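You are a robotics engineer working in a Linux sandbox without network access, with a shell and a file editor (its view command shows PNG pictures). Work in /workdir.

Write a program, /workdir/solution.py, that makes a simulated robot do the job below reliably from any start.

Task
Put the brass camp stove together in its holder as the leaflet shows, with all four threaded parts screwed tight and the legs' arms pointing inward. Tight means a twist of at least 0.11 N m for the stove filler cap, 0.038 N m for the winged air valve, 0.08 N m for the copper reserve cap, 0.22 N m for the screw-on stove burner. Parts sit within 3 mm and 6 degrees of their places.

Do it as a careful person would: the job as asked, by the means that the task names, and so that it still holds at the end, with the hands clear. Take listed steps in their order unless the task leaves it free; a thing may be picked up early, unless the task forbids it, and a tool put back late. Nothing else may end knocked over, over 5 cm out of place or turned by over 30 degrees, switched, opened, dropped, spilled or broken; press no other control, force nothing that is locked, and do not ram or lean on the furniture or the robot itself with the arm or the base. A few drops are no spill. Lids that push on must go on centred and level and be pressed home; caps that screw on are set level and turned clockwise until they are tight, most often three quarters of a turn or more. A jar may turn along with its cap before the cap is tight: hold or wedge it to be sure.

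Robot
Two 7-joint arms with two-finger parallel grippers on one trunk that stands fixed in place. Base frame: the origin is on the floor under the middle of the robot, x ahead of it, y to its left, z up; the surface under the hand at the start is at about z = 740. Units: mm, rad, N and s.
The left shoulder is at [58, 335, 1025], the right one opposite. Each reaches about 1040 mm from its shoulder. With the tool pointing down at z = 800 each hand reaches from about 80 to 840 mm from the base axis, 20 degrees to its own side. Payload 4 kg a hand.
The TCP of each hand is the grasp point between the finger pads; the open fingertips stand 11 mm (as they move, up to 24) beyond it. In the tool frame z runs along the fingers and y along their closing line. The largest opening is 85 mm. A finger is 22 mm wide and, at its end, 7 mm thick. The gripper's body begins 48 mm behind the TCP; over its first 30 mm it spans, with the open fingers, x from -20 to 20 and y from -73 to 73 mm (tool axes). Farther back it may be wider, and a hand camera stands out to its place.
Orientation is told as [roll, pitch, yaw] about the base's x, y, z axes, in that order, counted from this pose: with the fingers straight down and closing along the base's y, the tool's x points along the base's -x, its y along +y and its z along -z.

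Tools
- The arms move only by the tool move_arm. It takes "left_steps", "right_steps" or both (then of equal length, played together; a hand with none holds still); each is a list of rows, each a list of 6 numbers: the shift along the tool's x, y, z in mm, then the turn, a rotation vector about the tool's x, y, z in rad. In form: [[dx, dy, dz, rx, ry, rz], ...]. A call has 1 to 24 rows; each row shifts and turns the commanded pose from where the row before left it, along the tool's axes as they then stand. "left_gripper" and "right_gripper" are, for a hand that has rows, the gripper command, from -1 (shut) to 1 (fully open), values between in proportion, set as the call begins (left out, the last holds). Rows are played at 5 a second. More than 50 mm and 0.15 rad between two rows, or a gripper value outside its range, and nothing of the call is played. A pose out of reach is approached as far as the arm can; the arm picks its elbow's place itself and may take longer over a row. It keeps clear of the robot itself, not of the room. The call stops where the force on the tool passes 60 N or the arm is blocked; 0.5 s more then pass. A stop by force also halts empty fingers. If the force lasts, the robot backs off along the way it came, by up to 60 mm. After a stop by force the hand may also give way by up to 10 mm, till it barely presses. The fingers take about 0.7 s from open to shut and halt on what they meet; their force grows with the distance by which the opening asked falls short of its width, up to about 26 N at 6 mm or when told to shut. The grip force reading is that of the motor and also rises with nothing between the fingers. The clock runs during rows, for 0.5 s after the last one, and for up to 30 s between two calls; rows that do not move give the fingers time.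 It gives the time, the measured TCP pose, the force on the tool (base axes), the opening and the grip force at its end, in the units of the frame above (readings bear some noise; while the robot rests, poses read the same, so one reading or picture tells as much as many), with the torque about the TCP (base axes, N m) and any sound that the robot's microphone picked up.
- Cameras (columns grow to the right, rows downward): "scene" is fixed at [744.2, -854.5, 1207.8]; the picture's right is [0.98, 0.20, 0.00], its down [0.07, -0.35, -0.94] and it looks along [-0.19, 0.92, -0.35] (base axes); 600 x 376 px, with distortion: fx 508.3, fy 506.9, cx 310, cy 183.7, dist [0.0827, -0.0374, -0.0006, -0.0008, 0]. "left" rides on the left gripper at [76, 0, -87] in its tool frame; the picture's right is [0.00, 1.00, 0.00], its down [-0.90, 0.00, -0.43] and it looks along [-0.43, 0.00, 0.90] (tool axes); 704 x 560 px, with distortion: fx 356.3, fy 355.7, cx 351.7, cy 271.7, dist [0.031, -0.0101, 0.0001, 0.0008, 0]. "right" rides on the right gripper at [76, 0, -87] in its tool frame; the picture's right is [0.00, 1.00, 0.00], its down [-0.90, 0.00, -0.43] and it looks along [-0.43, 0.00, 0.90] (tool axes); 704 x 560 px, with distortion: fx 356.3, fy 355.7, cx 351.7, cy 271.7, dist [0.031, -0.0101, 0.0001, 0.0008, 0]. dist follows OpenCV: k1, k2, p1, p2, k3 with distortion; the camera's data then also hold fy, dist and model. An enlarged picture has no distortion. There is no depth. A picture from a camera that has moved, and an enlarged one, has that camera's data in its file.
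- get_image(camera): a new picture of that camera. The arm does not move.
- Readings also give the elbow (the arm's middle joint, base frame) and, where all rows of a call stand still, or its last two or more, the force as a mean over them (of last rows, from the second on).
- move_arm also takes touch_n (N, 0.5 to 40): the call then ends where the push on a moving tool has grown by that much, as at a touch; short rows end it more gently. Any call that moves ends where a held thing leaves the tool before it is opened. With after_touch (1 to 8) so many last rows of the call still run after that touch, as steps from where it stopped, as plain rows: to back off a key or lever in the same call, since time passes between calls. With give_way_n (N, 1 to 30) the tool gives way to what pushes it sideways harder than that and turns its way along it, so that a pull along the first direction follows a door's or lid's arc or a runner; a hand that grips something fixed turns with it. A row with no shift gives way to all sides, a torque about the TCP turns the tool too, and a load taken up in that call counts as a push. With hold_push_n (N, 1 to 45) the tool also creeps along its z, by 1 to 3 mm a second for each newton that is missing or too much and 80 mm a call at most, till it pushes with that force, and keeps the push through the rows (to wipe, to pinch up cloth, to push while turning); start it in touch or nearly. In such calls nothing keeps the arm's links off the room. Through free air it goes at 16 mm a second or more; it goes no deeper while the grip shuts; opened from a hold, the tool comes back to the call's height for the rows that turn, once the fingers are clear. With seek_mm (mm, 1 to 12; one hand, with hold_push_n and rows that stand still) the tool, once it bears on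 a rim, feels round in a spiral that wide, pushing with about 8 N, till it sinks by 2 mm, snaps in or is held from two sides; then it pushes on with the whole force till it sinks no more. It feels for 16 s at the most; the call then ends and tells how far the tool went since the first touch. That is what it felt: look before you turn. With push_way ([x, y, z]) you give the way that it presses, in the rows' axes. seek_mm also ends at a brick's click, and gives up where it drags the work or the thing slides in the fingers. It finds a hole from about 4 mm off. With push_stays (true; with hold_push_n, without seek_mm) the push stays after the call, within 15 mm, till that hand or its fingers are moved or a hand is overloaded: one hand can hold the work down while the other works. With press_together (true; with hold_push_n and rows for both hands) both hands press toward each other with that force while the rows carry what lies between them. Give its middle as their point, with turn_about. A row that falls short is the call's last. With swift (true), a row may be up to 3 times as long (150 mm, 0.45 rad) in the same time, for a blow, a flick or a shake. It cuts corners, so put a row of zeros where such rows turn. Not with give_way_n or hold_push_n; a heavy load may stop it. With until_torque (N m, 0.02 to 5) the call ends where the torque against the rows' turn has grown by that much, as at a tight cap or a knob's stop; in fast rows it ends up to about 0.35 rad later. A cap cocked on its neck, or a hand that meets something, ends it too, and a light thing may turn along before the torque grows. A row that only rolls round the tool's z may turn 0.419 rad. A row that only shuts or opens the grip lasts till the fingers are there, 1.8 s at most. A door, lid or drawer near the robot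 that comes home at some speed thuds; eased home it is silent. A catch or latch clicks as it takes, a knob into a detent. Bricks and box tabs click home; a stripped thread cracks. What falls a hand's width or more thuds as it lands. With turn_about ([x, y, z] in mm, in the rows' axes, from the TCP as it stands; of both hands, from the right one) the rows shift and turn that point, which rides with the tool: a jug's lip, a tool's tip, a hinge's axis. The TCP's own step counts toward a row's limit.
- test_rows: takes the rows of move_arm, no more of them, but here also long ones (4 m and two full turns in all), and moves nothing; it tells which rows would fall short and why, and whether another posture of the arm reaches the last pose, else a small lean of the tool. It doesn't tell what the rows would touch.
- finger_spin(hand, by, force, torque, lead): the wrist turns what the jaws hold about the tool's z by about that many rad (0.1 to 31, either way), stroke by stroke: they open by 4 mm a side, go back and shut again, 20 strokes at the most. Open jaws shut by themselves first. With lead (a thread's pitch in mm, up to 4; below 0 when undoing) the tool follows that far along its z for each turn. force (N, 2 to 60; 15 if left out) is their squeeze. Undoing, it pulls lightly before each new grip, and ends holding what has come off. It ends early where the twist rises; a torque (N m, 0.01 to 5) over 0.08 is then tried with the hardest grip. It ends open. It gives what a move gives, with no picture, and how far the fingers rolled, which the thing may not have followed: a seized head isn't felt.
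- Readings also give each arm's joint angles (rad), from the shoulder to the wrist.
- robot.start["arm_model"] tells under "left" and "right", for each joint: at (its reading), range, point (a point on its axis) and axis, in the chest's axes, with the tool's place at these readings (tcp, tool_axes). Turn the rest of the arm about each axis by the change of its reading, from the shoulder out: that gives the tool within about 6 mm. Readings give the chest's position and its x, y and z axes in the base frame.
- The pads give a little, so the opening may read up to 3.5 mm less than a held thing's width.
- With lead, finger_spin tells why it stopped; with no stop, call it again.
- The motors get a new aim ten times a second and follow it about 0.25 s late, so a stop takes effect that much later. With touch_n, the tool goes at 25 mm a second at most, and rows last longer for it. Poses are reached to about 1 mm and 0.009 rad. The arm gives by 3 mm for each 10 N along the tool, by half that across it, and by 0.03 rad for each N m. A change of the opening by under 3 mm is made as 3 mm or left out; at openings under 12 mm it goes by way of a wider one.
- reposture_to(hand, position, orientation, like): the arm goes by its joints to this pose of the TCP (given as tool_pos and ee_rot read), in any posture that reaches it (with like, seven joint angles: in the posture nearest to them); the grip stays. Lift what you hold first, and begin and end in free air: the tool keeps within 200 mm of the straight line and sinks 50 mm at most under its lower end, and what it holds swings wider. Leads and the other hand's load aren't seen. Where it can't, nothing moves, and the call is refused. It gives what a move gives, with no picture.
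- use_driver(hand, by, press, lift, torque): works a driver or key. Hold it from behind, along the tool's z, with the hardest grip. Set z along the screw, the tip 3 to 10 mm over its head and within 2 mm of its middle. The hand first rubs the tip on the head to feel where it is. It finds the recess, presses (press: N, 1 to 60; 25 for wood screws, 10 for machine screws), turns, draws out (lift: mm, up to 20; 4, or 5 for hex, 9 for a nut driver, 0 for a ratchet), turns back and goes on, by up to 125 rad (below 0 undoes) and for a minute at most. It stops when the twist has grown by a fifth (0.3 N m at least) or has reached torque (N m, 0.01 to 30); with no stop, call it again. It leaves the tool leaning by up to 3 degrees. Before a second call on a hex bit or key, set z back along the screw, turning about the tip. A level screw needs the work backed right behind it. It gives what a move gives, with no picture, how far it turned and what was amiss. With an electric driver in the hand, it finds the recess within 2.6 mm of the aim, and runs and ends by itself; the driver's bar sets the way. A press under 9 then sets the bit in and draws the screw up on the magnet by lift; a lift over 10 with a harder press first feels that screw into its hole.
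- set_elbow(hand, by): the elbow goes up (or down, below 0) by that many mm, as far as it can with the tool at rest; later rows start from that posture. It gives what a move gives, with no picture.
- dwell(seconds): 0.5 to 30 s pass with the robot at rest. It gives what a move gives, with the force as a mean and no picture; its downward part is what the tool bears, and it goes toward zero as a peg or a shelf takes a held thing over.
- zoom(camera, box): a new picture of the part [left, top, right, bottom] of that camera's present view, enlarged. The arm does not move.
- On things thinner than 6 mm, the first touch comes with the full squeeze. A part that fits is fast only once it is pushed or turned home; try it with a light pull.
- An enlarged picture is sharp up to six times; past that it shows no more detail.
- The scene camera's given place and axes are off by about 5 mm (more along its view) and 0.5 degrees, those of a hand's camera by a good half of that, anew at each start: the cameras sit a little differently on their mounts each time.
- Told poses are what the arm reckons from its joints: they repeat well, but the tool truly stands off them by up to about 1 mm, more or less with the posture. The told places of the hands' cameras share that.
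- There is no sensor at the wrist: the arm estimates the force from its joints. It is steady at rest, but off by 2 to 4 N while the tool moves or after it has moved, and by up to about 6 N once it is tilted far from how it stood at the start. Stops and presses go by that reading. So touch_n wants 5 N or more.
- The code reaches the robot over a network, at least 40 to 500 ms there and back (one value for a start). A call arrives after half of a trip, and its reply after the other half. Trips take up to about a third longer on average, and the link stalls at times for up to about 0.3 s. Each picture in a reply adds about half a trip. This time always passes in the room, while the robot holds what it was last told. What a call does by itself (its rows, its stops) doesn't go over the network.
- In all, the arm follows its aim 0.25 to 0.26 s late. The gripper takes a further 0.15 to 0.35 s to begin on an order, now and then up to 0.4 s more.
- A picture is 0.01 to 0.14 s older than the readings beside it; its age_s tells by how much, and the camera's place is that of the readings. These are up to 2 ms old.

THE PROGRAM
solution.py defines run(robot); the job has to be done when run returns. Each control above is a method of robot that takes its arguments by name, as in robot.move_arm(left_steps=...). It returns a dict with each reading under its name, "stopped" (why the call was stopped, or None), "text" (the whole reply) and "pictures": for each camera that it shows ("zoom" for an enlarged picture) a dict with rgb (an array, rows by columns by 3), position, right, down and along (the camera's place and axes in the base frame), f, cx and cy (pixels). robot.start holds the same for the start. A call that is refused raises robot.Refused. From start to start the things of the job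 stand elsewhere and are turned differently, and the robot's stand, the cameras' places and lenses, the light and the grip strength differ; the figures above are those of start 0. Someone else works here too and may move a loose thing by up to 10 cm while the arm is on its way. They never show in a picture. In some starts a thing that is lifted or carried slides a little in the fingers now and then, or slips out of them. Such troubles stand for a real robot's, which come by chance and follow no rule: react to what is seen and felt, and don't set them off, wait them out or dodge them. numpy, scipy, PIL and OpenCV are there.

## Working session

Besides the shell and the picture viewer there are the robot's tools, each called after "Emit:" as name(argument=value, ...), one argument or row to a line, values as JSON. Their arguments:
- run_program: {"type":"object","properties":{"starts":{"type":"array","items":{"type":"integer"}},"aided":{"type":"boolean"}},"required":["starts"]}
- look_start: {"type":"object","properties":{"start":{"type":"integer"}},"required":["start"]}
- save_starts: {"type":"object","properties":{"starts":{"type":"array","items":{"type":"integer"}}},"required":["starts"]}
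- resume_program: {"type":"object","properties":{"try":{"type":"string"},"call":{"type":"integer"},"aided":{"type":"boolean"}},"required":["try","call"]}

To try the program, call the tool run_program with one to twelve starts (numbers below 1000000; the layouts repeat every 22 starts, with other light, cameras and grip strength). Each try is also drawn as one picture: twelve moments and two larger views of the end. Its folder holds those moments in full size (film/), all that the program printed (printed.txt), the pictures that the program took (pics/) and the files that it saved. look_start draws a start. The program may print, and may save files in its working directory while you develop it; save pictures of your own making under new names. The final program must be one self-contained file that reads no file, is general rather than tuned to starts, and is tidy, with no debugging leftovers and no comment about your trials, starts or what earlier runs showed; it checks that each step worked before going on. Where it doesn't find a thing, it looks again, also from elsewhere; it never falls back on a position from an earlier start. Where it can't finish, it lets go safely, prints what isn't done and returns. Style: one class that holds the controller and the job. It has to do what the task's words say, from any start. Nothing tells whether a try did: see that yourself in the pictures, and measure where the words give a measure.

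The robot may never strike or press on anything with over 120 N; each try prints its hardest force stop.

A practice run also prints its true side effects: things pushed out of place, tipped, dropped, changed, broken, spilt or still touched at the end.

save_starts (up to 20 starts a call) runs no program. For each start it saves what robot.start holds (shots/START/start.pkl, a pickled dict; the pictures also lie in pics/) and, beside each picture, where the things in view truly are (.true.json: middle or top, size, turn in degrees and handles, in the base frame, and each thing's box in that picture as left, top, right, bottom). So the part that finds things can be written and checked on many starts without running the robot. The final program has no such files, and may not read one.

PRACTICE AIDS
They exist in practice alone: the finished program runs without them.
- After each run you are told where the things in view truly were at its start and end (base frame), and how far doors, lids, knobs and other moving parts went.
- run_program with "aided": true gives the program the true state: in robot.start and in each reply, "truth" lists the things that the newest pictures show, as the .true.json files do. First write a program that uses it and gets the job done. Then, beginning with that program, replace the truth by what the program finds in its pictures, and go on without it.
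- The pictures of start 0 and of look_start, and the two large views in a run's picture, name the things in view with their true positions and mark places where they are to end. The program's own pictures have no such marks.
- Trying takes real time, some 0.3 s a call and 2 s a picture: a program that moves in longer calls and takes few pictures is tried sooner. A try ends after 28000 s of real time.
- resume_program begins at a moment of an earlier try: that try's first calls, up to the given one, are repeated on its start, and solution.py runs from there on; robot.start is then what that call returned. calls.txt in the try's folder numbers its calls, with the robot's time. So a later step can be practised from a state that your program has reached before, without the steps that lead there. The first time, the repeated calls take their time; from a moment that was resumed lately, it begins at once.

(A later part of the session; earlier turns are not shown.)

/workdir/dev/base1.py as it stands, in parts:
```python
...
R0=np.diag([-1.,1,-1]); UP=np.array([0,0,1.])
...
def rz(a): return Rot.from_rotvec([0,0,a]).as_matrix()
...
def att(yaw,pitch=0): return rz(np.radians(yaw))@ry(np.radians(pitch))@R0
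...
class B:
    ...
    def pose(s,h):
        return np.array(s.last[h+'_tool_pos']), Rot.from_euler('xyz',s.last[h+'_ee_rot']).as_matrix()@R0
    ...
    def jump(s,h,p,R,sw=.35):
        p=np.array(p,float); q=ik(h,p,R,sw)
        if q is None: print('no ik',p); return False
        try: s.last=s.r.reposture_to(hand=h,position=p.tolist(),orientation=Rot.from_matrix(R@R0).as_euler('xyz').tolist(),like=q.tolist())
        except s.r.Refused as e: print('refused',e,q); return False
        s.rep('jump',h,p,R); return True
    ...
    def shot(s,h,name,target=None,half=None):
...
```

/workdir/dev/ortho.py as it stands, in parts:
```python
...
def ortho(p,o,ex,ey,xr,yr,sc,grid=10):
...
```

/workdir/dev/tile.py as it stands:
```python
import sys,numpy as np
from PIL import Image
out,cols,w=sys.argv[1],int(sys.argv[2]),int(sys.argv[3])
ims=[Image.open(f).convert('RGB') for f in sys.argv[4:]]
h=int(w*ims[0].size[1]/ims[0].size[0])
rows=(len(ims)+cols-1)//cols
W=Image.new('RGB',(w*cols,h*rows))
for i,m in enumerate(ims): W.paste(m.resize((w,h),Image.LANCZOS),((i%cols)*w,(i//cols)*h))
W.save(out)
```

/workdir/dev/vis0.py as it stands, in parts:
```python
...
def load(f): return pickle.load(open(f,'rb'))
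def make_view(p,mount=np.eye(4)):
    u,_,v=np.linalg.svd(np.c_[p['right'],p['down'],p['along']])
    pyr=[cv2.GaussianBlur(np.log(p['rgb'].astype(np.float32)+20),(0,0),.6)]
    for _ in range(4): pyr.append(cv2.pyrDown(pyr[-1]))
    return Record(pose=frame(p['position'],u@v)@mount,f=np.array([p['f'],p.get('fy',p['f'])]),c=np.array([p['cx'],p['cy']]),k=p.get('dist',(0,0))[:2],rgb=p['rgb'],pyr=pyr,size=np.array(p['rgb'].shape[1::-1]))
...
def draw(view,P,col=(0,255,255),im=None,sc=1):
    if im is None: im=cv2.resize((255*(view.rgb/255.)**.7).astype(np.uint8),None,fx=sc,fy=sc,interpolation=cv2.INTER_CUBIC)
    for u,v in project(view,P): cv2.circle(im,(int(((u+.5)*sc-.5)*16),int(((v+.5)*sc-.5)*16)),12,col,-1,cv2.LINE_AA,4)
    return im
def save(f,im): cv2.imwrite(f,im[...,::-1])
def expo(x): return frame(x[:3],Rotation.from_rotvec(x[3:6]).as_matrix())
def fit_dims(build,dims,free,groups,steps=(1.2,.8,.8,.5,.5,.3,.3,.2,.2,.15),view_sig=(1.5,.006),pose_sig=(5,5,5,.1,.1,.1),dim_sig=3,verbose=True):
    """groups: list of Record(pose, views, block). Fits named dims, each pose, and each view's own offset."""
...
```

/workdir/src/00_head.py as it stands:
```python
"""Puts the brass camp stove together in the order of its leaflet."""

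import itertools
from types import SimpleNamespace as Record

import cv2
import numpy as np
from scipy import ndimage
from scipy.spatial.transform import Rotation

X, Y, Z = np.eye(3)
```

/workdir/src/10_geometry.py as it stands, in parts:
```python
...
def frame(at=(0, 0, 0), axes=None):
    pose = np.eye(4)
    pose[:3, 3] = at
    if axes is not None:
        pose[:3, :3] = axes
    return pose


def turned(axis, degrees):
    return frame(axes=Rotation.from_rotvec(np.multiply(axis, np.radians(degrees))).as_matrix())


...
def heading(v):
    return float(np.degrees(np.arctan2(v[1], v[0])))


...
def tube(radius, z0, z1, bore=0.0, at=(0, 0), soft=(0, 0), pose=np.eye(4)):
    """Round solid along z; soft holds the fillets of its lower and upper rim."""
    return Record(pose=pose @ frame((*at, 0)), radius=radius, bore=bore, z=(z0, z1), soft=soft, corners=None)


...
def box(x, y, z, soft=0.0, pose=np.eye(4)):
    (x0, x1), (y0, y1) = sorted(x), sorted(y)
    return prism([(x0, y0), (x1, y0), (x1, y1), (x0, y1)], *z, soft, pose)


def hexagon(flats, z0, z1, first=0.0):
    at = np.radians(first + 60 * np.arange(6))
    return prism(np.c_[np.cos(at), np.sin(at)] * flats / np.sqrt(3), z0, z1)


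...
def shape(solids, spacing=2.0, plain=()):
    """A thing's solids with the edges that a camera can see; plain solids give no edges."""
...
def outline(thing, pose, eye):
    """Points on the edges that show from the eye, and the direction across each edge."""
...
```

View /tmp/a.png

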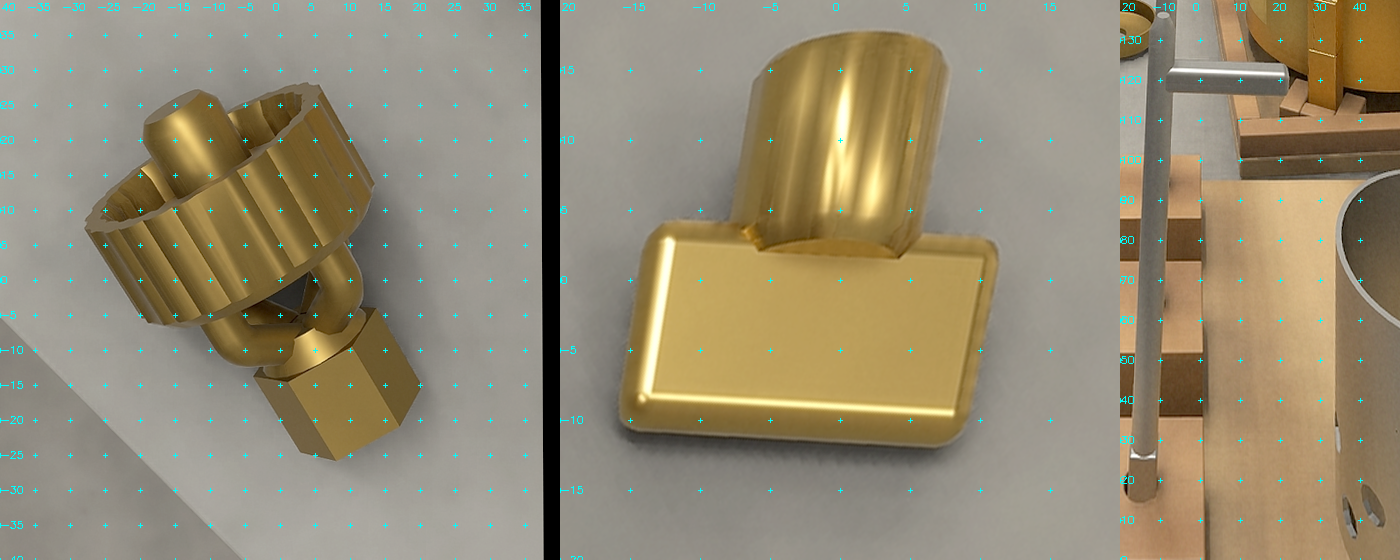

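```bash
cd /workdir; cat > /tmp/fp.py <<'EOF'
exec(open('/workdir/dev/vis0.py').read())
MO={'left':expo(np.array([-1.96,.87,-.5,-.00738,.00058,.00404])),'right':expo(np.array([-3.13,-.58,2.0,-.00601,.00407,0]))}
def V(h,*fs): return [make_view(load('runs/'+f+'.pkl'),MO[h]) for f in fs]
def lying(c,az,tilt,h,roll=0): return frame(c)@turned(Z,az)@turned(Y,tilt)@turned(Z,roll)@frame((0,0,-h/2))
ims=[]
def go(name,b,d,fix,gs,show=0):
    print(name,end=' ')
    fit_dims(b,d,[],gs,steps=(1,1,.8,.6),view_sig=(.5,.001),verbose=False)
    d=fit_dims(b,d,[k for k in d if k not in fix],gs,steps=(.6,.5,.4,.3,.3,.2,.2,.15),view_sig=(.4,.001),dim_sig=1)
    for g in gs: print('   ',g.pose[:3,3],g.pose[:3,2],round(heading(g.pose[:3,0]),1))
    v=gs[0].views[show]; ims.append(cv2.resize(draw(v,outline(b(d),gs[0].pose,v.pose[:3,3])[0]),(528,420)))
UPR=(5,5,.3,.002,.002,.1)
r5='005_start0/'
go('fil',lambda d:shape([tube(d['r'],0,d['h'],soft=(0,d['f'])),tube(d['sr'],d['h'],d['H'],soft=(0,1.2))],1),dict(r=12.8,h=14,f=1,sr=3,H=22),[],[Record(pose=frame((513,-177,740)),sig=UPR,views=V('right',r5+'fil_a',r5+'fil_top',r5+'fil_b','007_start0/lowd0'))])
go('cup',lambda d:shape([tube(d['r'],0,d['t'],bore=d['b']),tube(d['r'],d['t'],d['h'],bore=d['ri'])],1),dict(r=24,t=2,b=6.8,h=12,ri=22.5),[],[Record(pose=frame((523,-96,740)),sig=UPR,views=V('right',r5+'cup_a',r5+'cup_top',r5+'cup_b','007_start0/lowd1'))])
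def bur(d): return shape([hexagon(d['af'],0,d['hh']),tube(d['r'],d['b0'],d['b0']+4,soft=(1,0)),tube(d['r'],d['b0']+4,d['b1'],bore=d['ri']),tube(d['tr'],d['b0']+4,d['H'],soft=(0,1.6))],1,[tube(7,d['hh'],d['b0'])])
go('bur',bur,dict(af=17,hh=15,r=18.8,b0=31,b1=47,ri=17,tr=6,H=54),[],[Record(pose=lying((587,-255,758),120,72,54,0),sig=(5,5,5,.3,.3,.3),views=V('right',r5+'bur_a',r5+'bur_top',r5+'bur_b'))])
def val(d): return shape([tube(d['r'],0,d['h'],bore=d['b']),box((-d['w'],d['w']),(-d['t'],d['t']),(d['w0'],d['H']),soft=1)],.8)
go('val',val,dict(r=6.3,h=10.5,b=3.2,w=12.5,t=2,w0=10,H=21),['H'],[Record(pose=lying((703,121,746),-93,114,21,90),views=V('right',r5+'val_a')+V('left',r5+'ring_a'))])
go('in',lambda d:shape([tube(d['r'],0,d['h']-2,bore=d['b']),tube(d['r'],d['h']-2,d['h'],soft=(0,1.5))],1),dict(r=10,h=18,b=6.5),[],[Record(pose=lying((821,16,750),5,90,18),sig=(5,5,.3,.3,.3,.3),views=V('right',r5+'in_a',r5+'in_top',r5+'body_a'))])
go('cop',lambda d:shape([tube(d['r'],0,d['h'],soft=(0,1))],1),dict(r=11.3,h=18),[],[Record(pose=frame((831,-43,752)),sig=UPR,views=V('right',r5+'cop_a')+V('left',r5+'leg_a'))])
go('ws',lambda d:shape([tube(d['r'],0,d['h'],bore=d['b'])],2),dict(r=29,h=70,b=27.5),[],[Record(pose=frame((414,151,752)),sig=UPR,views=V('left',r5+'ws_a',r5+'leg_a',r5+'leg_top'))])
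def ring(d): return shape([tube(d['r'],0,d['t'],bore=d['b'])]+[box((d['a0'],d['a1']),(-d['w'],d['w']),(d['t'],d['H']),soft=.5,pose=turned(Z,60*k)) for k in range(6)],2)
go('ring',ring,dict(r=63.5,t=4,b=37,a0=39,a1=62,w=2.5,H=13),[],[Record(pose=frame((526,218,762))@turned(Z,-41),sig=UPR,views=V('left',r5+'ring_a',r5+'ring_top'))])
def leg(d): return shape([box((-d['s'],d['s']),(-d['s'],d['s']),(0,d['fh']),soft=.5),tube(d['r'],d['fh'],d['H'],soft=(0,2)),box((0,d['L']),(-d['w'],d['w']),(d['a0'],d['a1']),soft=1)],1.2)
lv=V('left',r5+'leg_a',r5+'leg_top',r5+'ws_a')+V('right','006_start0/right0w')
go('leg',leg,dict(s=3.4,fh=28,r=3,H=137,L=32.5,w=3,a0=120,a1=126),['H'],[Record(pose=frame((x-11*.656,y-11*.755,752))@turned(Z,49),sig=(5,5,.3,.05,.05,.1),views=[Record(**vars(v)) for v in lv]) for x,y in((364,110),(402,77),(439,44))])
save('/tmp/a.png',np.vstack([np.hstack(ims[i:i+3]) for i in (0,3,6)]))
EOF
python3 /tmp/fp.py
```

```text
fil {'r': 12.57, 'h': 14.19, 'f': 1.93, 'sr': 2.96, 'H': 21.75} hit 0.84 res 0.062
    [ 513.27 -177.03  739.86] [-0.  0.  1.] 0.0
cup {'r': 23.87, 't': 2.38, 'b': 6.72, 'h': 11.25, 'ri': 23.82} hit 0.78 res 0.07
    [523.36 -96.23 739.56] [0. 0. 1.] -0.8
bur {'af': 17.75, 'hh': 14.11, 'r': 18.99, 'b0': 30.63, 'b1': 46.12, 'ri': 18.86, 'tr': 5.96, 'H': 54.11} hit 0.93 res 0.047
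    [ 599.76 -277.54  749.21] [-0.49  0.82  0.3 ] 176.5
val {'r': 6.33, 'h': 10.89, 'b': 2.12, 'w': 11.37, 't': 2.45, 'w0': 9.63} hit 0.78 res 0.103
    [704.17 130.93 748.36] [-0.06 -0.97 -0.24] -3.7
in {'r': 9.85, 'h': 18.12, 'b': 9.45} hit 0.45 res 0.122
    [811.57   9.46 750.02] [0.77 0.63 0.12] 46.1
cop {'r': 11.39, 'h': 17.15} hit 0.97 res 0.11
    [832.27 -44.09 752.22] [-0. -0.  1.] 0.0
ws {'r': 29.03, 'h': 69.89, 'b': 27.46} hit 0.95 res 0.025
    [414.63 149.96 751.96] [-0.  0.  1.] -0.4
ring {'r': 63.3, 't': 3.94, 'b': 37.06, 'a0': 38.47, 'a1': 62.13, 'w': 2.5, 'H': 12.59} hit 0.94 res 0.037
    [527.28 217.38 761.66] [-0.  0.  1.] -41.6
leg {'s': 3.42, 'fh': 29.93, 'r': 3.29, 'L': 31.68, 'w': 2.48, 'a0': 120.31, 'a1': 126.31} hit 0.74 res 0.034
    [353.2   97.09 751.94] [0.03 0.03 1.  ] 47.9
    [391.    63.31 752.01] [0.02 0.03 1.  ] 48.0
    [429.58  28.97 752.22] [0.01 0.05 1.  ] 48.7
```

View /tmp/a.png

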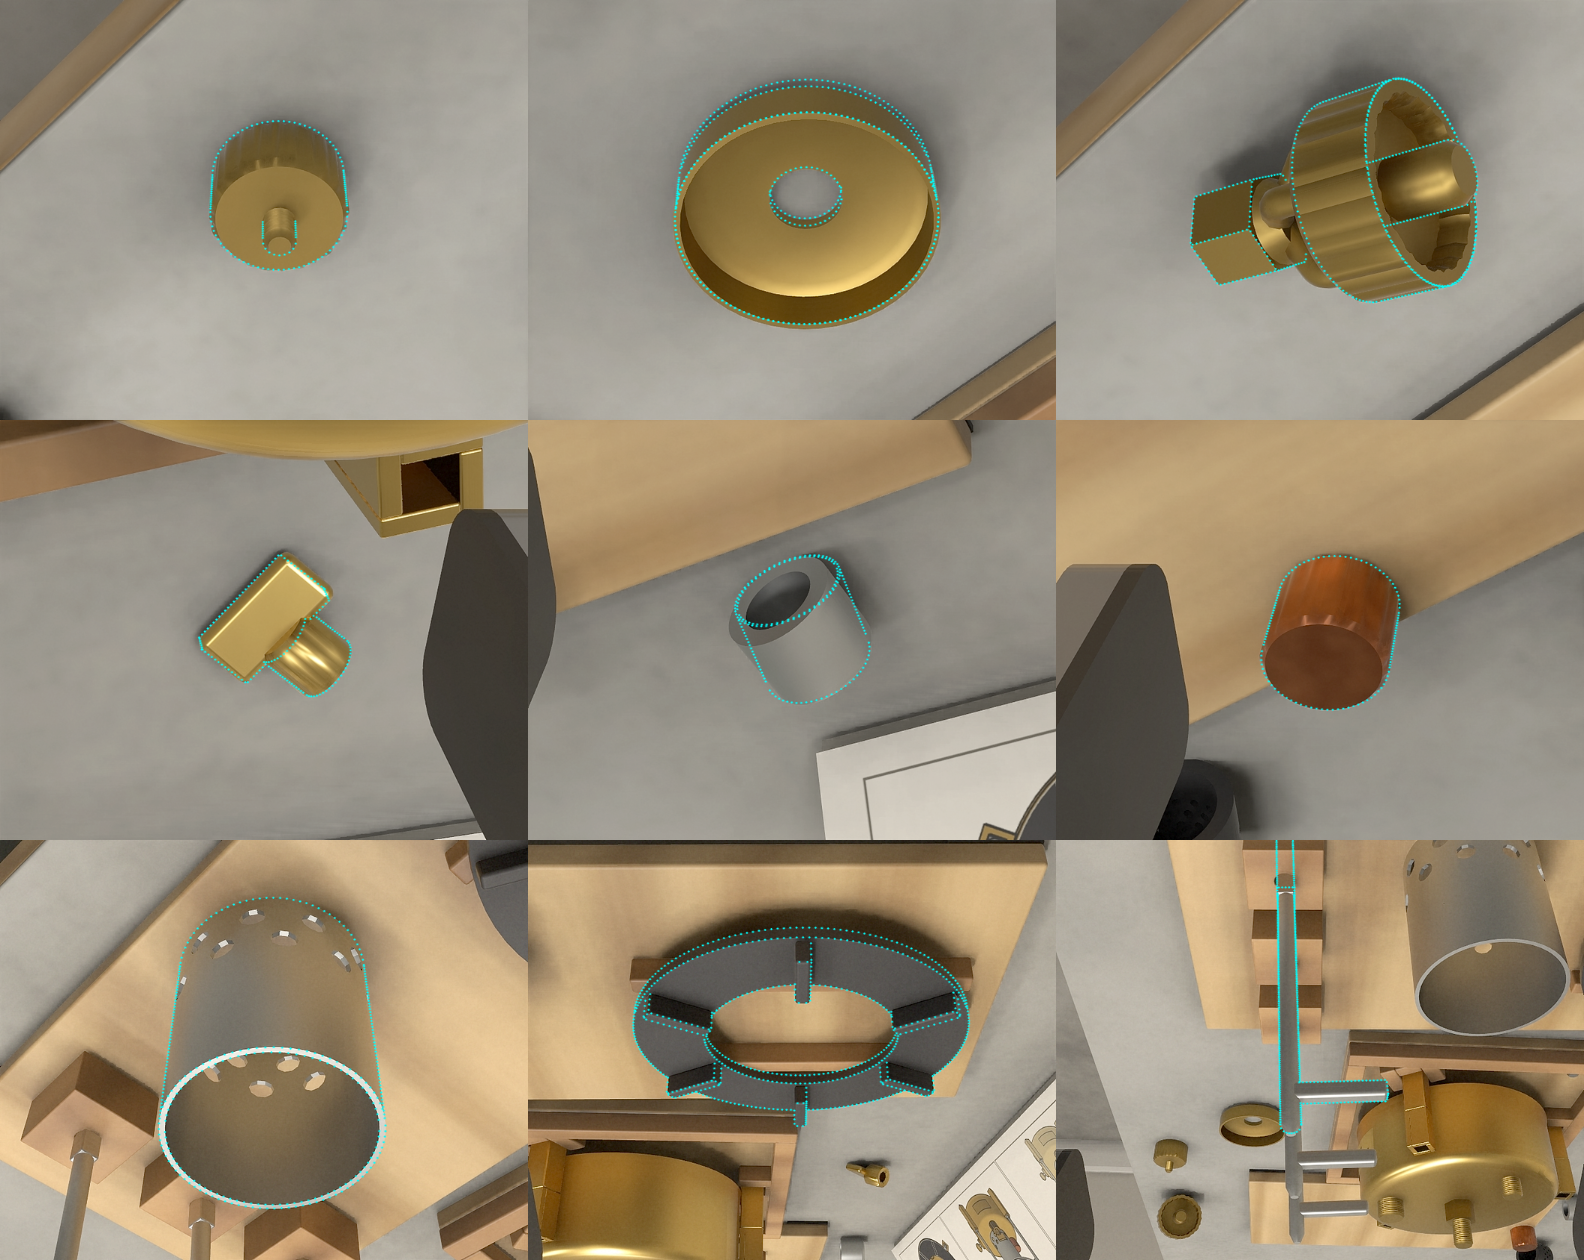

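```bash
cd /workdir; cat >> dev/base1.py <<'EOF'
    def show(s,h,tag=''):
        L=s.last
        extra=[l for l in L['text'].split('\n') if not l.startswith(('left','right','t:','chest'))]
        print(tag,'t',L['t'],L[h+'_tool_pos'],'rot',np.degrees(L[h+'_ee_rot']).round(1),'F',L[h+'_wrist_force'],'M',L[h+'_moment'],'gap',L[h+'_finger_gap'],L[h+'_grasp_force'],' | '.join(extra))
    def mv(s,h,rows,tag='',**kw):
        s.last=s.r.move_arm(**{h+'_steps':[[float(x) for x in r] for r in rows]},**kw); s.show(h,tag)
    def grip(s,h,w,tag='grip'):
        s.mv(h,[[0]*6],tag,**{h+'_gripper':float(np.clip(w/42.65-1,-1,1))})
def tip(g): return -32.3+57.15*np.sqrt(1-((g/2-5.1)/57.15)**2)
EOF
cat dev/base1.py - > solution.py <<'EOF'
def run(robot):
    b=B(robot); h='right'
    T={t['name']:np.array(t['centre']) for t in robot.start['truth']}
    Rb=rz(np.radians(-45)); o=T['brass stove body']+Rb@[-6.1,-6.75,0]; o[2]=749
    b.go('left',(400,420,1150),R0)
    R=att(60)
    b.jump(h,(470,-200,900),R)
    b.grip(h,25.4)
    b.go(h,(470,-200,775),R)
    b.mv(h,[[0,0,2,0,0,0]]*10,'touch table',touch_n=5)
    b.last=robot.dwell(seconds=.5); b.show(h)
    b.go(h,(470,-200,830),R); b.grip(h,45)
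    p=T['stove filler cap'].copy(); p[2]=740+3+tip(25.4)
    b.go(h,p+(0,0,60),R); b.go(h,p,R); b.grip(h,0)
    b.go(h,p+(0,0,120),R); b.shot(h,'held',p+(0,0,103),30)
    q=o+Rb@[0,-45,77+3+tip(25.4)]
    R=att(150)
    b.jump(h,q+(0,0,30),R); b.go(h,q+(0,0,4),R); b.last=robot.dwell(seconds=.5); b.show(h); b.shot(h,'over',q+(0,0,-25),30)
    b.mv(h,[[0,0,1.5,0,0,0]]*10,'touch',touch_n=5)
    b.last=robot.dwell(seconds=.5); b.show(h)
    b.mv(h,[[0]*6]*5,'push',hold_push_n=5)
    b.shot(h,'on',q+(0,0,-25),30)
    for i in range(6):
        b.last=robot.finger_spin(hand=h,by=6.28,force=15,torque=.14,lead=1.0); b.show(h,'spin')
        if 'twist' in b.last['text']: break
    b.shot(h,'done',q+(0,0,-25),30)
EOF
```

```text
(no output)
```

Emit:
run_program(
  starts=[10],
  aided=true,
)

```text
start 10: the program ran to its end; ended at 155 s after 26 calls; force stops 0; side effects: none; picture: runs/008_start10/film.png
truly, at the start (base frame, mm): spirit cup middle [418.0, 14.0, 746.0], turned -132.0 degrees; inner flame cap middle [742.0, -165.0, 749.0], turned -37.0 degrees; black outer flame cap middle [746.0, 78.0, 752.0], turned -117.0 degrees; stove windshield middle [375.0, 152.0, 787.0], turned 33.0 degrees; stove leg middle [292.0, 133.0, 820.0], turned -135.0 degrees; stove leg middle [327.0, 97.0, 820.0], turned -135.0 degrees; stove leg middle [362.0, 62.0, 820.0], turned -135.0 degrees; iron pot ring middle [461.0, 230.0, 768.0], turned -45.0 degrees; stove filler cap middle [426.0, -74.0, 751.0], turned 126.0 degrees; winged air valve middle [491.0, -79.0, 746.0], turned -107.0 degrees; copper reserve cap middle [633.0, -142.0, 761.0], turned -35.0 degrees; screw-on stove burner middle [502.0, -138.0, 757.0], turned 96.0 degrees; stove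 frame board middle [397.0, 166.0, 756.0], turned -45.0 degrees; brass stove body middle [575.0, 57.0, 796.0], turned -45.0 degrees; stove leaflet middle [777.0, 296.0, 873.0], turned -41.0 degrees; stove burner board middle [679.0, -99.0, 751.0], turned -45.0 degrees
truly, at the end (base frame, mm): spirit cup middle [418.0, 14.0, 746.0], turned -132.0 degrees; inner flame cap middle [742.0, -165.0, 749.0], turned -37.0 degrees; black outer flame cap middle [746.0, 78.0, 752.0], turned -117.0 degrees; stove windshield middle [375.0, 152.0, 787.0], turned 33.0 degrees; stove leg middle [292.0, 133.0, 820.0], turned -135.0 degrees; stove leg middle [327.0, 97.0, 820.0], turned -135.0 degrees; stove leg middle [362.0, 62.0, 820.0], turned -135.0 degrees; iron pot ring middle [461.0, 230.0, 768.0], turned -45.0 degrees; stove filler cap middle [534.0, 25.0, 828.0], turned -151.0 degrees; winged air valve middle [491.0, -79.0, 746.0], turned -107.0 degrees; copper reserve cap middle [633.0, -142.0, 761.0], turned -35.0 degrees; screw-on stove burner middle [502.0, -138.0, 757.0], turned 96.0 degrees; brass stove body middle [575.0, 57.0, 796.0], turned -44.0 degrees; stove burner board middle [679.0, -99.0, 751.0], turned -45.0 degrees; stove frame board middle [397.0, 166.0, 756.0], turned -45.0 degrees; stove leaflet middle [777.0, 296.0, 873.0], turned -41.0 degrees
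 0.13, 0.27] gap 25.2 0.1 stopped in row 8 (right hand): the force on the tool changed by as much as was asked; the commanded pose now lies on the row's line, as far along as the tool got
 t 23.3 [469.9, -200.2, 763.7] rot [-0.1 -0.2 60.3] F [-0.2, -0.8, 1.0] M [-0.05, 0.13, 0.26] gap 25.2 0.0 
go r t 24.4 [ 470 -200  830] err [0.4 0.  0.1] [-0.   0.1  0.2] sw 0.21 q [ 0.09  0.6  -0.32  1.86  0.27  0.73 -2.65] 
grip t 25.6 [470.4, -200.0, 829.9] rot [ 0.   0.1 59.8] F [1.0, -0.8, -0.2] M [-0.02, 0.17, 0.11] gap 45.2 0.2 
go r t 26.8 [426. -74. 827.] err [-0.8  0.4  0.3] [0.1 0.2 0.2] sw 0.09 q [ 0.54  0.61 -0.11  1.81  0.1   0.73 -2.8 ] 
go r t 27.7 [426. -74. 767.] err [ 0.3  0.2 -0.6] [ 0.   0.  -0.3] sw 0.05 q [ 0.58  0.72 -0.05  1.85  0.06  0.57 -2.75] 
grip t 29.6 [426.2, -74.0, 767.0] rot [ 0.   0.  60.3] F [0.4, -0.2, 0.3] M [-0.11, 0.15, 0.05] gap 25.2 36.0 
go r t 31.0 [426. -74. 887.] err [ 0.3 -0.9  0.5] [ 0.  -0.1  0.2] sw 0.04 q [ 0.58  0.5  -0.04  1.75  0.02  0.89 -2.72] 
jump r t 35.9 [534.  25. 883.] err [-0.3  0.2  0.3] [-0.  -0.2 -0. ] sw 0.4 q [ 0.41  0.86 -0.48  1.16  0.38  1.21 -1.4 ] 
go r t 36.8 [534.  25. 857.] err [ 0.3  0.3 -0.5] [-0.2  0.2 -0. ] sw 0.38 q [ 0.43  0.89 -0.46  1.19  0.39  1.15 -1.42] 
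 t 37.8 [534.4, 25.0, 857.2] rot [  0.2   0.2 150. ] F [1.4, 0.0, 0.8] M [-0.13, 0.23, 0.07] gap 25.2 35.8 
touch t 40.1 [534.1, 24.7, 851.2] rot [  0.3   0.2 150. ] F [-0.2, -1.0, 0.4] M [0.02, 0.23, 0.16] gap 25.2 36.3 stopped in row 7 (right hand): the force on the tool changed by as much as was asked; the commanded pose now lies on the row's line, as far along as the tool got
 t 41.2 [534.2, 24.7, 851.3] rot [  0.2   0.2 150. ] F [-0.3, 1.0, -0.5] M [-0.3, -0.02, 0.05] gap 25.2 35.9 
push t 42.8 [534.7, 25.0, 847.7] rot [  0.1   0.2 150. ] F [0.2, -1.0, 4.7] M [0.07, 0.28, 0.13] gap 25.2 35.8 
spin t 75.6 [534.8, 25.0, 846.2] rot [  0.6   0.3 150.1] F [0.8, -0.5, 1.4] M [0.08, 0.32, 0.06] gap 38.0 0.1 fingers rolled: 6.283 | strokes: 4
spin t 108.5 [534.3, 25.5, 845.3] rot [  0.8   0.3 150.2] F [0.0, -0.5, 0.4] M [0.06, 0.11, -0.05] gap 38.0 0.1 fingers rolled: 6.283 | strokes: 4
spin t 141.9 [533.7, 25.7, 844.4] rot [  1.5   0.4 150.2] F [-0.4, -0.9, 0.3] M [0.08, 0.05, 0.1] gap 38.0 0.0 fingers rolled: 6.283 | strokes: 4
spin t 154.3 [533.6, 25.5, 844.7] rot [  1.1   0.8 137.8] F [0.4, -0.3, 0.2] M [-0.06, 0.11, -0.02] gap 38.0 0.1 fingers rolled: 0.035 | strokes: 2 | stopped: the twist at the wrist rose to the torque asked for
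```

```bash
cd /workdir/runs/008_start10; head -6 printed.txt | cut -c1-220; python3 ../../dev/tile.py /tmp/a.png 4 400 held.png over.png on.png done.png
```

```text
go l t 1.6 [ 400  420 1150] err [-0.9 -0.7 -0.5] [ 0.3 -0.2  0.1] sw 0.89 q [-1.25  0.54 -1.72  1.41  0.54  1.78  2.78] 
jump r t 17.4 [ 470. -200.  900.] err [0.5 0.1 0. ] [-0.2  0.1  0.2] sw 0.32 q [-0.09  0.53 -0.58  1.77  0.34  0.95 -2.72] 
grip t 19.0 [470.5, -199.8, 900.2] rot [ 0.2  0.1 59.8] F [0.9, -0.2, 1.2] M [-0.04, 0.28, 0.06] gap 25.2 0.0 
go r t 20.2 [ 470 -200  775] err [-0.2 -0.5  0.1] [-0.  -0.2 -0.3] sw 0.21 q [ 0.1   0.7  -0.29  1.9   0.34  0.58 -2.7 ] 
touch table t 22.3 [469.8, -200.2, 763.7] rot [-0.1 -0.2 60.3] F [-0.1, -0.7, 0.8] M [-0.06, 0.13, 0.27] gap 25.2 0.1 stopped in row 8 (right hand): the force on the tool changed by as much as was asked; the commanded po
 t 23.3 [469.9, -200.2, 763.7] rot [-0.1 -0.2 60.3] F [-0.2, -0.8, 1.0] M [-0.05, 0.13, 0.26] gap 25.2 0.0 
```

View /tmp/a.png

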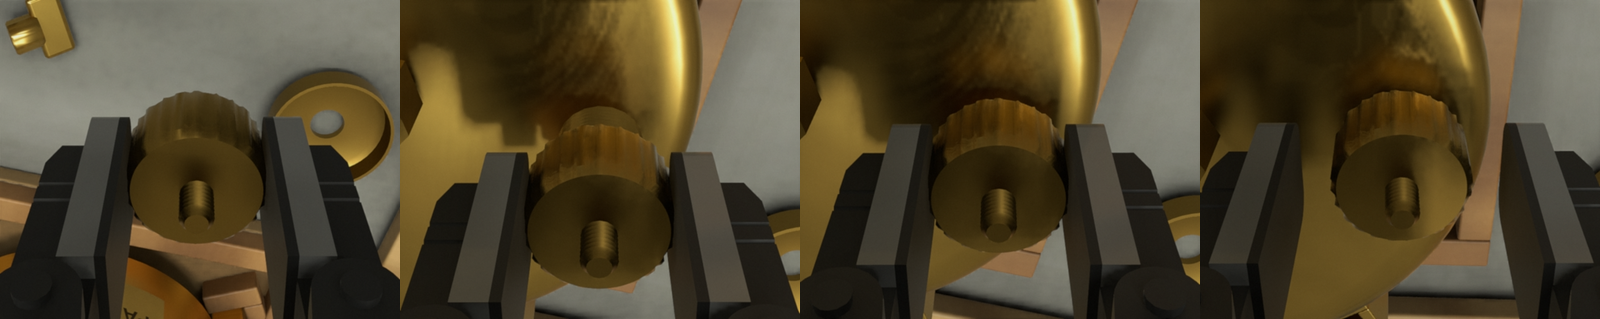

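```bash
cd /workdir; cat >> dev/base1.py <<'EOF'
def truth(robot,name,h='right'):
    r=robot.zoom(camera=h,box=[250,250,450,450])
    return [(t['centre'],t['yaw'],t['tilt']) for t in r['truth'] if t['name']==name]
EOF
cat dev/base1.py - > solution.py <<'EOF'
def run(robot):
    b=B(robot); h='right'
    print(truth(robot,'stove filler cap'))
    for tq in (.14,.18,.25,.35,.5,.7,1.0):
        b.go(h,(534.4,25,844.7),att(150))
        b.last=robot.finger_spin(hand=h,by=1.5,force=15,torque=tq,lead=1.2); b.show(h,f'spin {tq}')
        print(truth(robot,'stove filler cap'))
EOF
```

```text
(no output)
```

Emit:
resume_program(
  try="008_start10",
  call=26,
  aided=true,
)

```text
start 10: the program ran to its end; ended at 239 s after 22 calls; force stops 0; side effects: none; picture: runs/009_start10/film.png
truly, at the start (base frame, mm): spirit cup middle [418.0, 14.0, 746.0], turned -132.0 degrees; inner flame cap middle [742.0, -165.0, 749.0], turned -37.0 degrees; black outer flame cap middle [746.0, 78.0, 752.0], turned -117.0 degrees; stove windshield middle [375.0, 152.0, 787.0], turned 33.0 degrees; stove leg middle [292.0, 133.0, 820.0], turned -135.0 degrees; stove leg middle [327.0, 97.0, 820.0], turned -135.0 degrees; stove leg middle [362.0, 62.0, 820.0], turned -135.0 degrees; iron pot ring middle [461.0, 230.0, 768.0], turned -45.0 degrees; stove filler cap middle [426.0, -74.0, 751.0], turned 126.0 degrees; winged air valve middle [491.0, -79.0, 746.0], turned -107.0 degrees; copper reserve cap middle [633.0, -142.0, 761.0], turned -35.0 degrees; screw-on stove burner middle [502.0, -138.0, 757.0], turned 96.0 degrees; stove frame board middle [397.0, 166.0, 756.0], turned -45.0 degrees; brass stove body middle [575.0, 57.0, 796.0], turned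 -45.0 degrees; stove leaflet middle [777.0, 296.0, 873.0], turned -41.0 degrees; stove burner board middle [679.0, -99.0, 751.0], turned -45.0 degrees
truly, at the end (base frame, mm): spirit cup middle [418.0, 14.0, 746.0], turned -132.0 degrees; inner flame cap middle [742.0, -165.0, 749.0], turned -37.0 degrees; black outer flame cap middle [746.0, 78.0, 752.0], turned -117.0 degrees; stove windshield middle [375.0, 152.0, 787.0], turned 33.0 degrees; stove leg middle [292.0, 133.0, 820.0], turned -135.0 degrees; stove leg middle [327.0, 97.0, 820.0], turned -135.0 degrees; stove leg middle [362.0, 62.0, 820.0], turned -135.0 degrees; iron pot ring middle [461.0, 230.0, 768.0], turned -45.0 degrees; stove filler cap middle [534.0, 25.0, 828.0], turned -160.0 degrees; winged air valve middle [491.0, -79.0, 746.0], turned -107.0 degrees; copper reserve cap middle [633.0, -142.0, 761.0], turned -35.0 degrees; screw-on stove burner middle [502.0, -138.0, 757.0], turned 96.0 degrees; brass stove body middle [575.0, 57.0, 796.0], turned -46.0 degrees; stove burner board middle [679.0, -99.0, 751.0], turned -45.0 degrees; stove frame board middle [397.0, 166.0, 756.0], turned -45.0 degrees; stove leaflet middle [777.0, 296.0, 873.0], turned -41.0 degrees
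[([534.0, 25.0, 828.0], -151.0, 0)]
go r t 155.7 [534.  25. 845.] err [ 0.4  0.  -0.2] [-0.1 -0.1 -0.1] sw -0.04 q [ 0.69  0.85  0.09  1.22 -0.08  1.08 -1.11] 
spin 0.14 t 167.2 [533.3, 25.3, 845.0] rot [  0.2  -0.2 146.9] F [0.9, -0.1, 0.2] M [-0.14, 0.26, 0.15] gap 38.5 0.1 fingers rolled: 0.035 | strokes: 2 | stopped: the twist at the wrist rose to the torque asked for
[([534.0, 25.0, 828.0], -156.0, 0)]
go r t 168.1 [534.  25. 845.] err [ 0.2 -0.4  0.3] [ 0.2  0.2 -0.1] sw -0.04 q [ 0.69  0.84  0.09  1.22 -0.08  1.07 -1.11] 
spin 0.18 t 180.0 [533.6, 26.1, 845.1] rot [  0.1   0.2 143.3] F [1.4, 0.9, -0.2] M [-0.27, 0.31, 0.05] gap 38.5 0.1 fingers rolled: 0.035 | strokes: 2 | stopped: the twist at the wrist rose to the torque asked for
[([534.0, 25.0, 828.0], -157.0, 0)]
go r t 181.1 [534.  25. 845.] err [ 0.  -1.   0.1] [ 0.2 -0.2  0.1] sw -0.04 q [ 0.68  0.84  0.09  1.23 -0.09  1.07 -1.11] 
spin 0.25 t 193.5 [534.4, 25.0, 845.3] rot [ -0.1  -0.1 137. ] F [0.5, -0.4, 0.4] M [-0.08, 0.29, 0.07] gap 38.0 0.1 fingers rolled: 0.14 | strokes: 2 | stopped: the twist at the wrist rose to the torque asked for
[([534.0, 25.0, 828.0], -156.0, 0)]
go r t 194.6 [534.  25. 845.] err [ 0.  -0.4  0.6] [ 0.1 -0.1 -0. ] sw -0.05 q [ 0.69  0.85  0.1   1.22 -0.08  1.08 -1.11] 
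spin 0.35 t 207.5 [533.5, 24.8, 844.7] rot [  0.1   0.  120.7] F [0.0, 0.1, 1.7] M [-0.06, 0.21, 0.13] gap 38.0 0.1 fingers rolled: 0.192 | strokes: 2 | stopped: the twist at the wrist rose to the torque asked for
[([534.0, 25.0, 828.0], -159.0, 0)]
go r t 209.0 [534.  25. 845.] err [ 0.3 -0.4 -0.1] [-0.1 -0.2 -0. ] sw -0.05 q [ 0.69  0.85  0.1   1.22 -0.09  1.08 -1.1 ] 
spin 0.5 t 217.6 [532.9, 25.8, 845.0] rot [ 0.  -0.2 63.7] F [1.3, -0.8, -0.3] M [0.01, 0.36, 0.09] gap 38.5 0.0 fingers rolled: 1.501 | strokes: 2
[([534.0, 25.0, 828.0], -160.0, 0)]
go r t 220.4 [534.  25. 845.] err [ 0.4 -0.4 -0.1] [-0.2 -0.1 -0.3] sw -0.05 q [ 0.69  0.85  0.1   1.21 -0.09  1.09 -1.1 ] 
spin 0.7 t 228.4 [533.8, 25.0, 844.7] rot [ 0.1  0.  64.3] F [0.0, -0.2, 1.3] M [-0.08, 0.14, 0.03] gap 38.5 0.1 fingers rolled: 1.501 | strokes: 2
[([534.0, 25.0, 828.0], -160.0, 0)]
go r t 231.3 [534.  25. 845.] err [-0.5 -0.3 -0.4] [-0.2  0.1 -0.1] sw -0.06 q [ 0.7   0.85  0.11  1.22 -0.09  1.08 -1.1 ] 
spin 1.0 t 239.3 [533.5, 25.0, 844.5] rot [ 0.1  0.1 64.1] F [2.2, 0.0, 0.3] M [-0.17, 0.47, 0.06] gap 38.5 0.0 fingers rolled: 1.501 | strokes: 2
[([534.0, 25.0, 828.0], -160.0, 0)]
```

```bash
cd /workdir
cat > /tmp/lay2.py <<'EOF'
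import json,numpy as np
rel={}
for s in range(20):
    T=[]
    for c in ['scene','left','right']:
        for t in json.load(open(f'shots/{s}/pics/000_{c}.true.json'))['things']:
            if not any(t['name']==u['name'] and t['centre']==u['centre'] for u in T): T.append(t)
    B=[t for t in T if t['name']=='brass stove body'][0]; a=np.radians(B['yaw']); R=np.array([[np.cos(a),np.sin(a)],[-np.sin(a),np.cos(a)]])
    F=[t for t in T if t['name']=='stove frame board'][0]; a=np.radians(F['yaw']); RF=np.array([[np.cos(a),np.sin(a)],[-np.sin(a),np.cos(a)]])
    o=[]
    for t in T:
        p=R@(np.array(t['centre'][:2])-B['centre'][:2])+(6.1,6.75); rel.setdefault(t['name'],[]).append([*p,t.get('yaw',0)-B['yaw']])
        if t['name'] in('stove windshield','iron pot ring','stove leg'):
            q=RF@(np.array(t['centre'][:2])-F['centre'][:2]); o.append(f"{t['name'][6:9]}({q[0]:.0f},{q[1]:.0f},{t['centre'][2]:.0f} y{t['yaw']-F['yaw']:.0f} t{t['tilt']})")
    print(s,*o)
for k,v in rel.items(): print(k,len(v),np.min(v,0).round(),np.max(v,0).round())
EOF
python3 /tmp/lay2.py
cat > /tmp/o.py <<'EOF'
exec(open('/workdir/dev/vis0.py').read())
sys.path.insert(0,'/workdir/dev'); import ortho
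MO={'left':expo(np.array([-1.96,.87,-.5,-.00738,.00058,.00404])),'right':expo(np.array([-3.13,-.58,2.0,-.00601,.00407,0]))}
def L(f):
    p=load(f); m=make_view(p,MO[p['hand']]).pose; return dict(p,position=m[:3,3],right=m[:3,0],down=m[:3,1],along=m[:3,2])
ex=np.array([1,-1,0])/2**.5; ey=np.array([1,1,0])/2**.5
a=ortho.ortho(L('runs/006_start0/left5w.pkl'),(600.7,20.8,762),ex,ey,(-280,120),(-170,200),2,20)
b=ortho.ortho(L('runs/006_start0/right7w.pkl'),(600.7,20.8,752),ex,ey,(-110,290),(-170,200),2,20)
ortho.save('/tmp/a.png',np.hstack([a,b]))
EOF
python3 /tmp/o.py
```

```text
0 win(-41,-34,787 y0 t0) leg(-51,-98,820 y-90 t2) leg(-1,-98,820 y-90 t2) leg(48,-98,820 y-90 t2) ot (-0,90,768 y0 t0)
1 win(-40,-35,787 y0 t0) leg(-49,-99,820 y-90 t2) leg(1,-98,820 y-90 t2) leg(50,-98,820 y-90 t2) ot (-1,90,768 y0 t0)
2 win(112,-129,775 y213 t0) leg(-49,-98,820 y-90 t2) leg(0,-98,820 y-90 t2) leg(50,-98,820 y-90 t2) ot (-0,90,768 y0 t0)
3 win(204,-122,775 y77 t0) leg(-49,-98,820 y-90 t2) leg(0,-98,820 y-90 t2) leg(50,-98,820 y-90 t2) ot (0,91,768 y0 t0)
4 win(204,-180,775 y9 t0) leg(-51,-99,820 y-90 t2) leg(-2,-98,820 y-90 t2) leg(49,-99,820 y-90 t2) ot (0,90,768 y0 t0)
5 win(193,-108,775 y40 t0) leg(-50,-98,820 y270 t2) leg(-0,-99,820 y270 t2) leg(50,-99,820 y270 t2) ot (0,90,768 y0 t0)
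6 win(-40,-35,787 y0 t0) leg(-50,-98,820 y-90 t2) leg(-0,-98,820 y-90 t2) leg(50,-98,820 y-90 t2) ot (-1,90,768 y0 t0)
7 win(-33,-27,787 y96 t0) leg(-51,-99,820 y-90 t2) leg(-1,-99,820 y-90 t2) leg(49,-99,820 y-90 t2) ot (0,89,768 y0 t0)
8 win(127,-93,775 y183 t0) leg(-50,-98,820 y-90 t2) leg(1,-98,820 y-90 t2) leg(50,-98,820 y-90 t2) ot (-1,90,768 y0 t0)
9 win(-40,-35,787 y0 t0) leg(-49,-98,820 y-90 t2) leg(1,-98,820 y-90 t2) leg(50,-98,820 y-90 t2) ot (-1,91,768 y0 t0)
10 win(-6,-25,787 y78 t0) leg(-51,-98,820 y-90 t2) leg(-1,-98,820 y-90 t2) leg(49,-98,820 y-90 t2) ot (0,91,768 y0 t0)
11 win(-40,-185,782 y-103 t19) leg(-49,-99,820 y-90 t2) leg(1,-98,820 y-90 t2) leg(51,-98,820 y-90 t2) ot (0,90,768 y0 t0)
12 win(-40,-35,787 y0 t0) leg(-50,-99,820 y-90 t2) leg(1,-99,820 y-90 t2) leg(51,-98,820 y-90 t2) ot (0,90,768 y0 t0)
13 win(102,-175,781 y66 t13) leg(-50,-98,820 y-90 t2) leg(-0,-98,820 y-90 t2) leg(49,-98,820 y-90 t2) ot (-0,90,768 y0 t0)
14 win(-41,-35,787 y0 t0) leg(-51,-97,820 y-90 t2) leg(-1,-98,820 y-90 t2) leg(49,-98,820 y-90 t2) ot (0,90,768 y0 t0)
15 win(43,-186,782 y-19 t18) leg(-50,-99,820 y-90 t2) leg(-0,-98,820 y-90 t2) leg(50,-99,820 y-90 t2) ot (-0,90,768 y0 t0)
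16 win(-40,-35,787 y0 t0) leg(-50,-99,820 y-90 t2) leg(-0,-98,820 y-90 t2) leg(51,-98,820 y-90 t2) ot (-1,90,768 y0 t0)
17 win(-0,-26,787 y266 t0) leg(-50,-98,820 y270 t2) leg(-0,-98,820 y270 t2) leg(50,-98,820 y270 t2) ot (-0,90,768 y0 t0)
18 win(-48,-27,787 y162 t0) leg(-50,-99,820 y-90 t2) leg(-0,-99,820 y-90 t2) leg(49,-99,820 y-90 t2) ot (1,89,768 y0 t0)
19 win(149,-158,775 y90 t0) leg(-50,-97,820 y-90 t2) leg(-1,-98,820 y-90 t2) leg(50,-97,820 y-90 t2) ot (0,91,768 y0 t0)
spirit cup 20 [-246. -211. -132.] [ 28. 143. 264.]
inner flame cap 20 [ -64. -214. -126.] [313. 153. 225.]
black outer flame cap 20 [ -56. -221.  -88.] [292. 152. 268.]
stove windshield 20 [-241. -223.  -98.] [ 17. -35. 262.]
stove leg 60 [-252. -154.  -94.] [-120.  -96.  269.]
iron pot ring 20 [-202.   36.   -4.] [-172.   89.    5.]
stove filler cap 20 [ -51. -208. -131.] [322. 142. 215.]
winged air valve 20 [ -50. -235. -123.] [344. 163. 204.]
copper reserve cap 20 [ -55. -205.  -90.] [319. 145. 200.]
screw-on stove burner 20 [ -67. -215. -132.] [307. 134. 211.]
stove frame board 20 [-201.  -54.   -4.] [-174.   -1.    5.]
brass stove body 20 [6. 7. 0.] [6. 7. 0.]
stove leaflet 12 [-52. 277. -16.] [ 41. 328.  13.]
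stove burner board 13 [177. -71. -20.] [234.   3.  11.]
green t-shirt 1 [374. 270.  90.] [374. 270.  90.]
```

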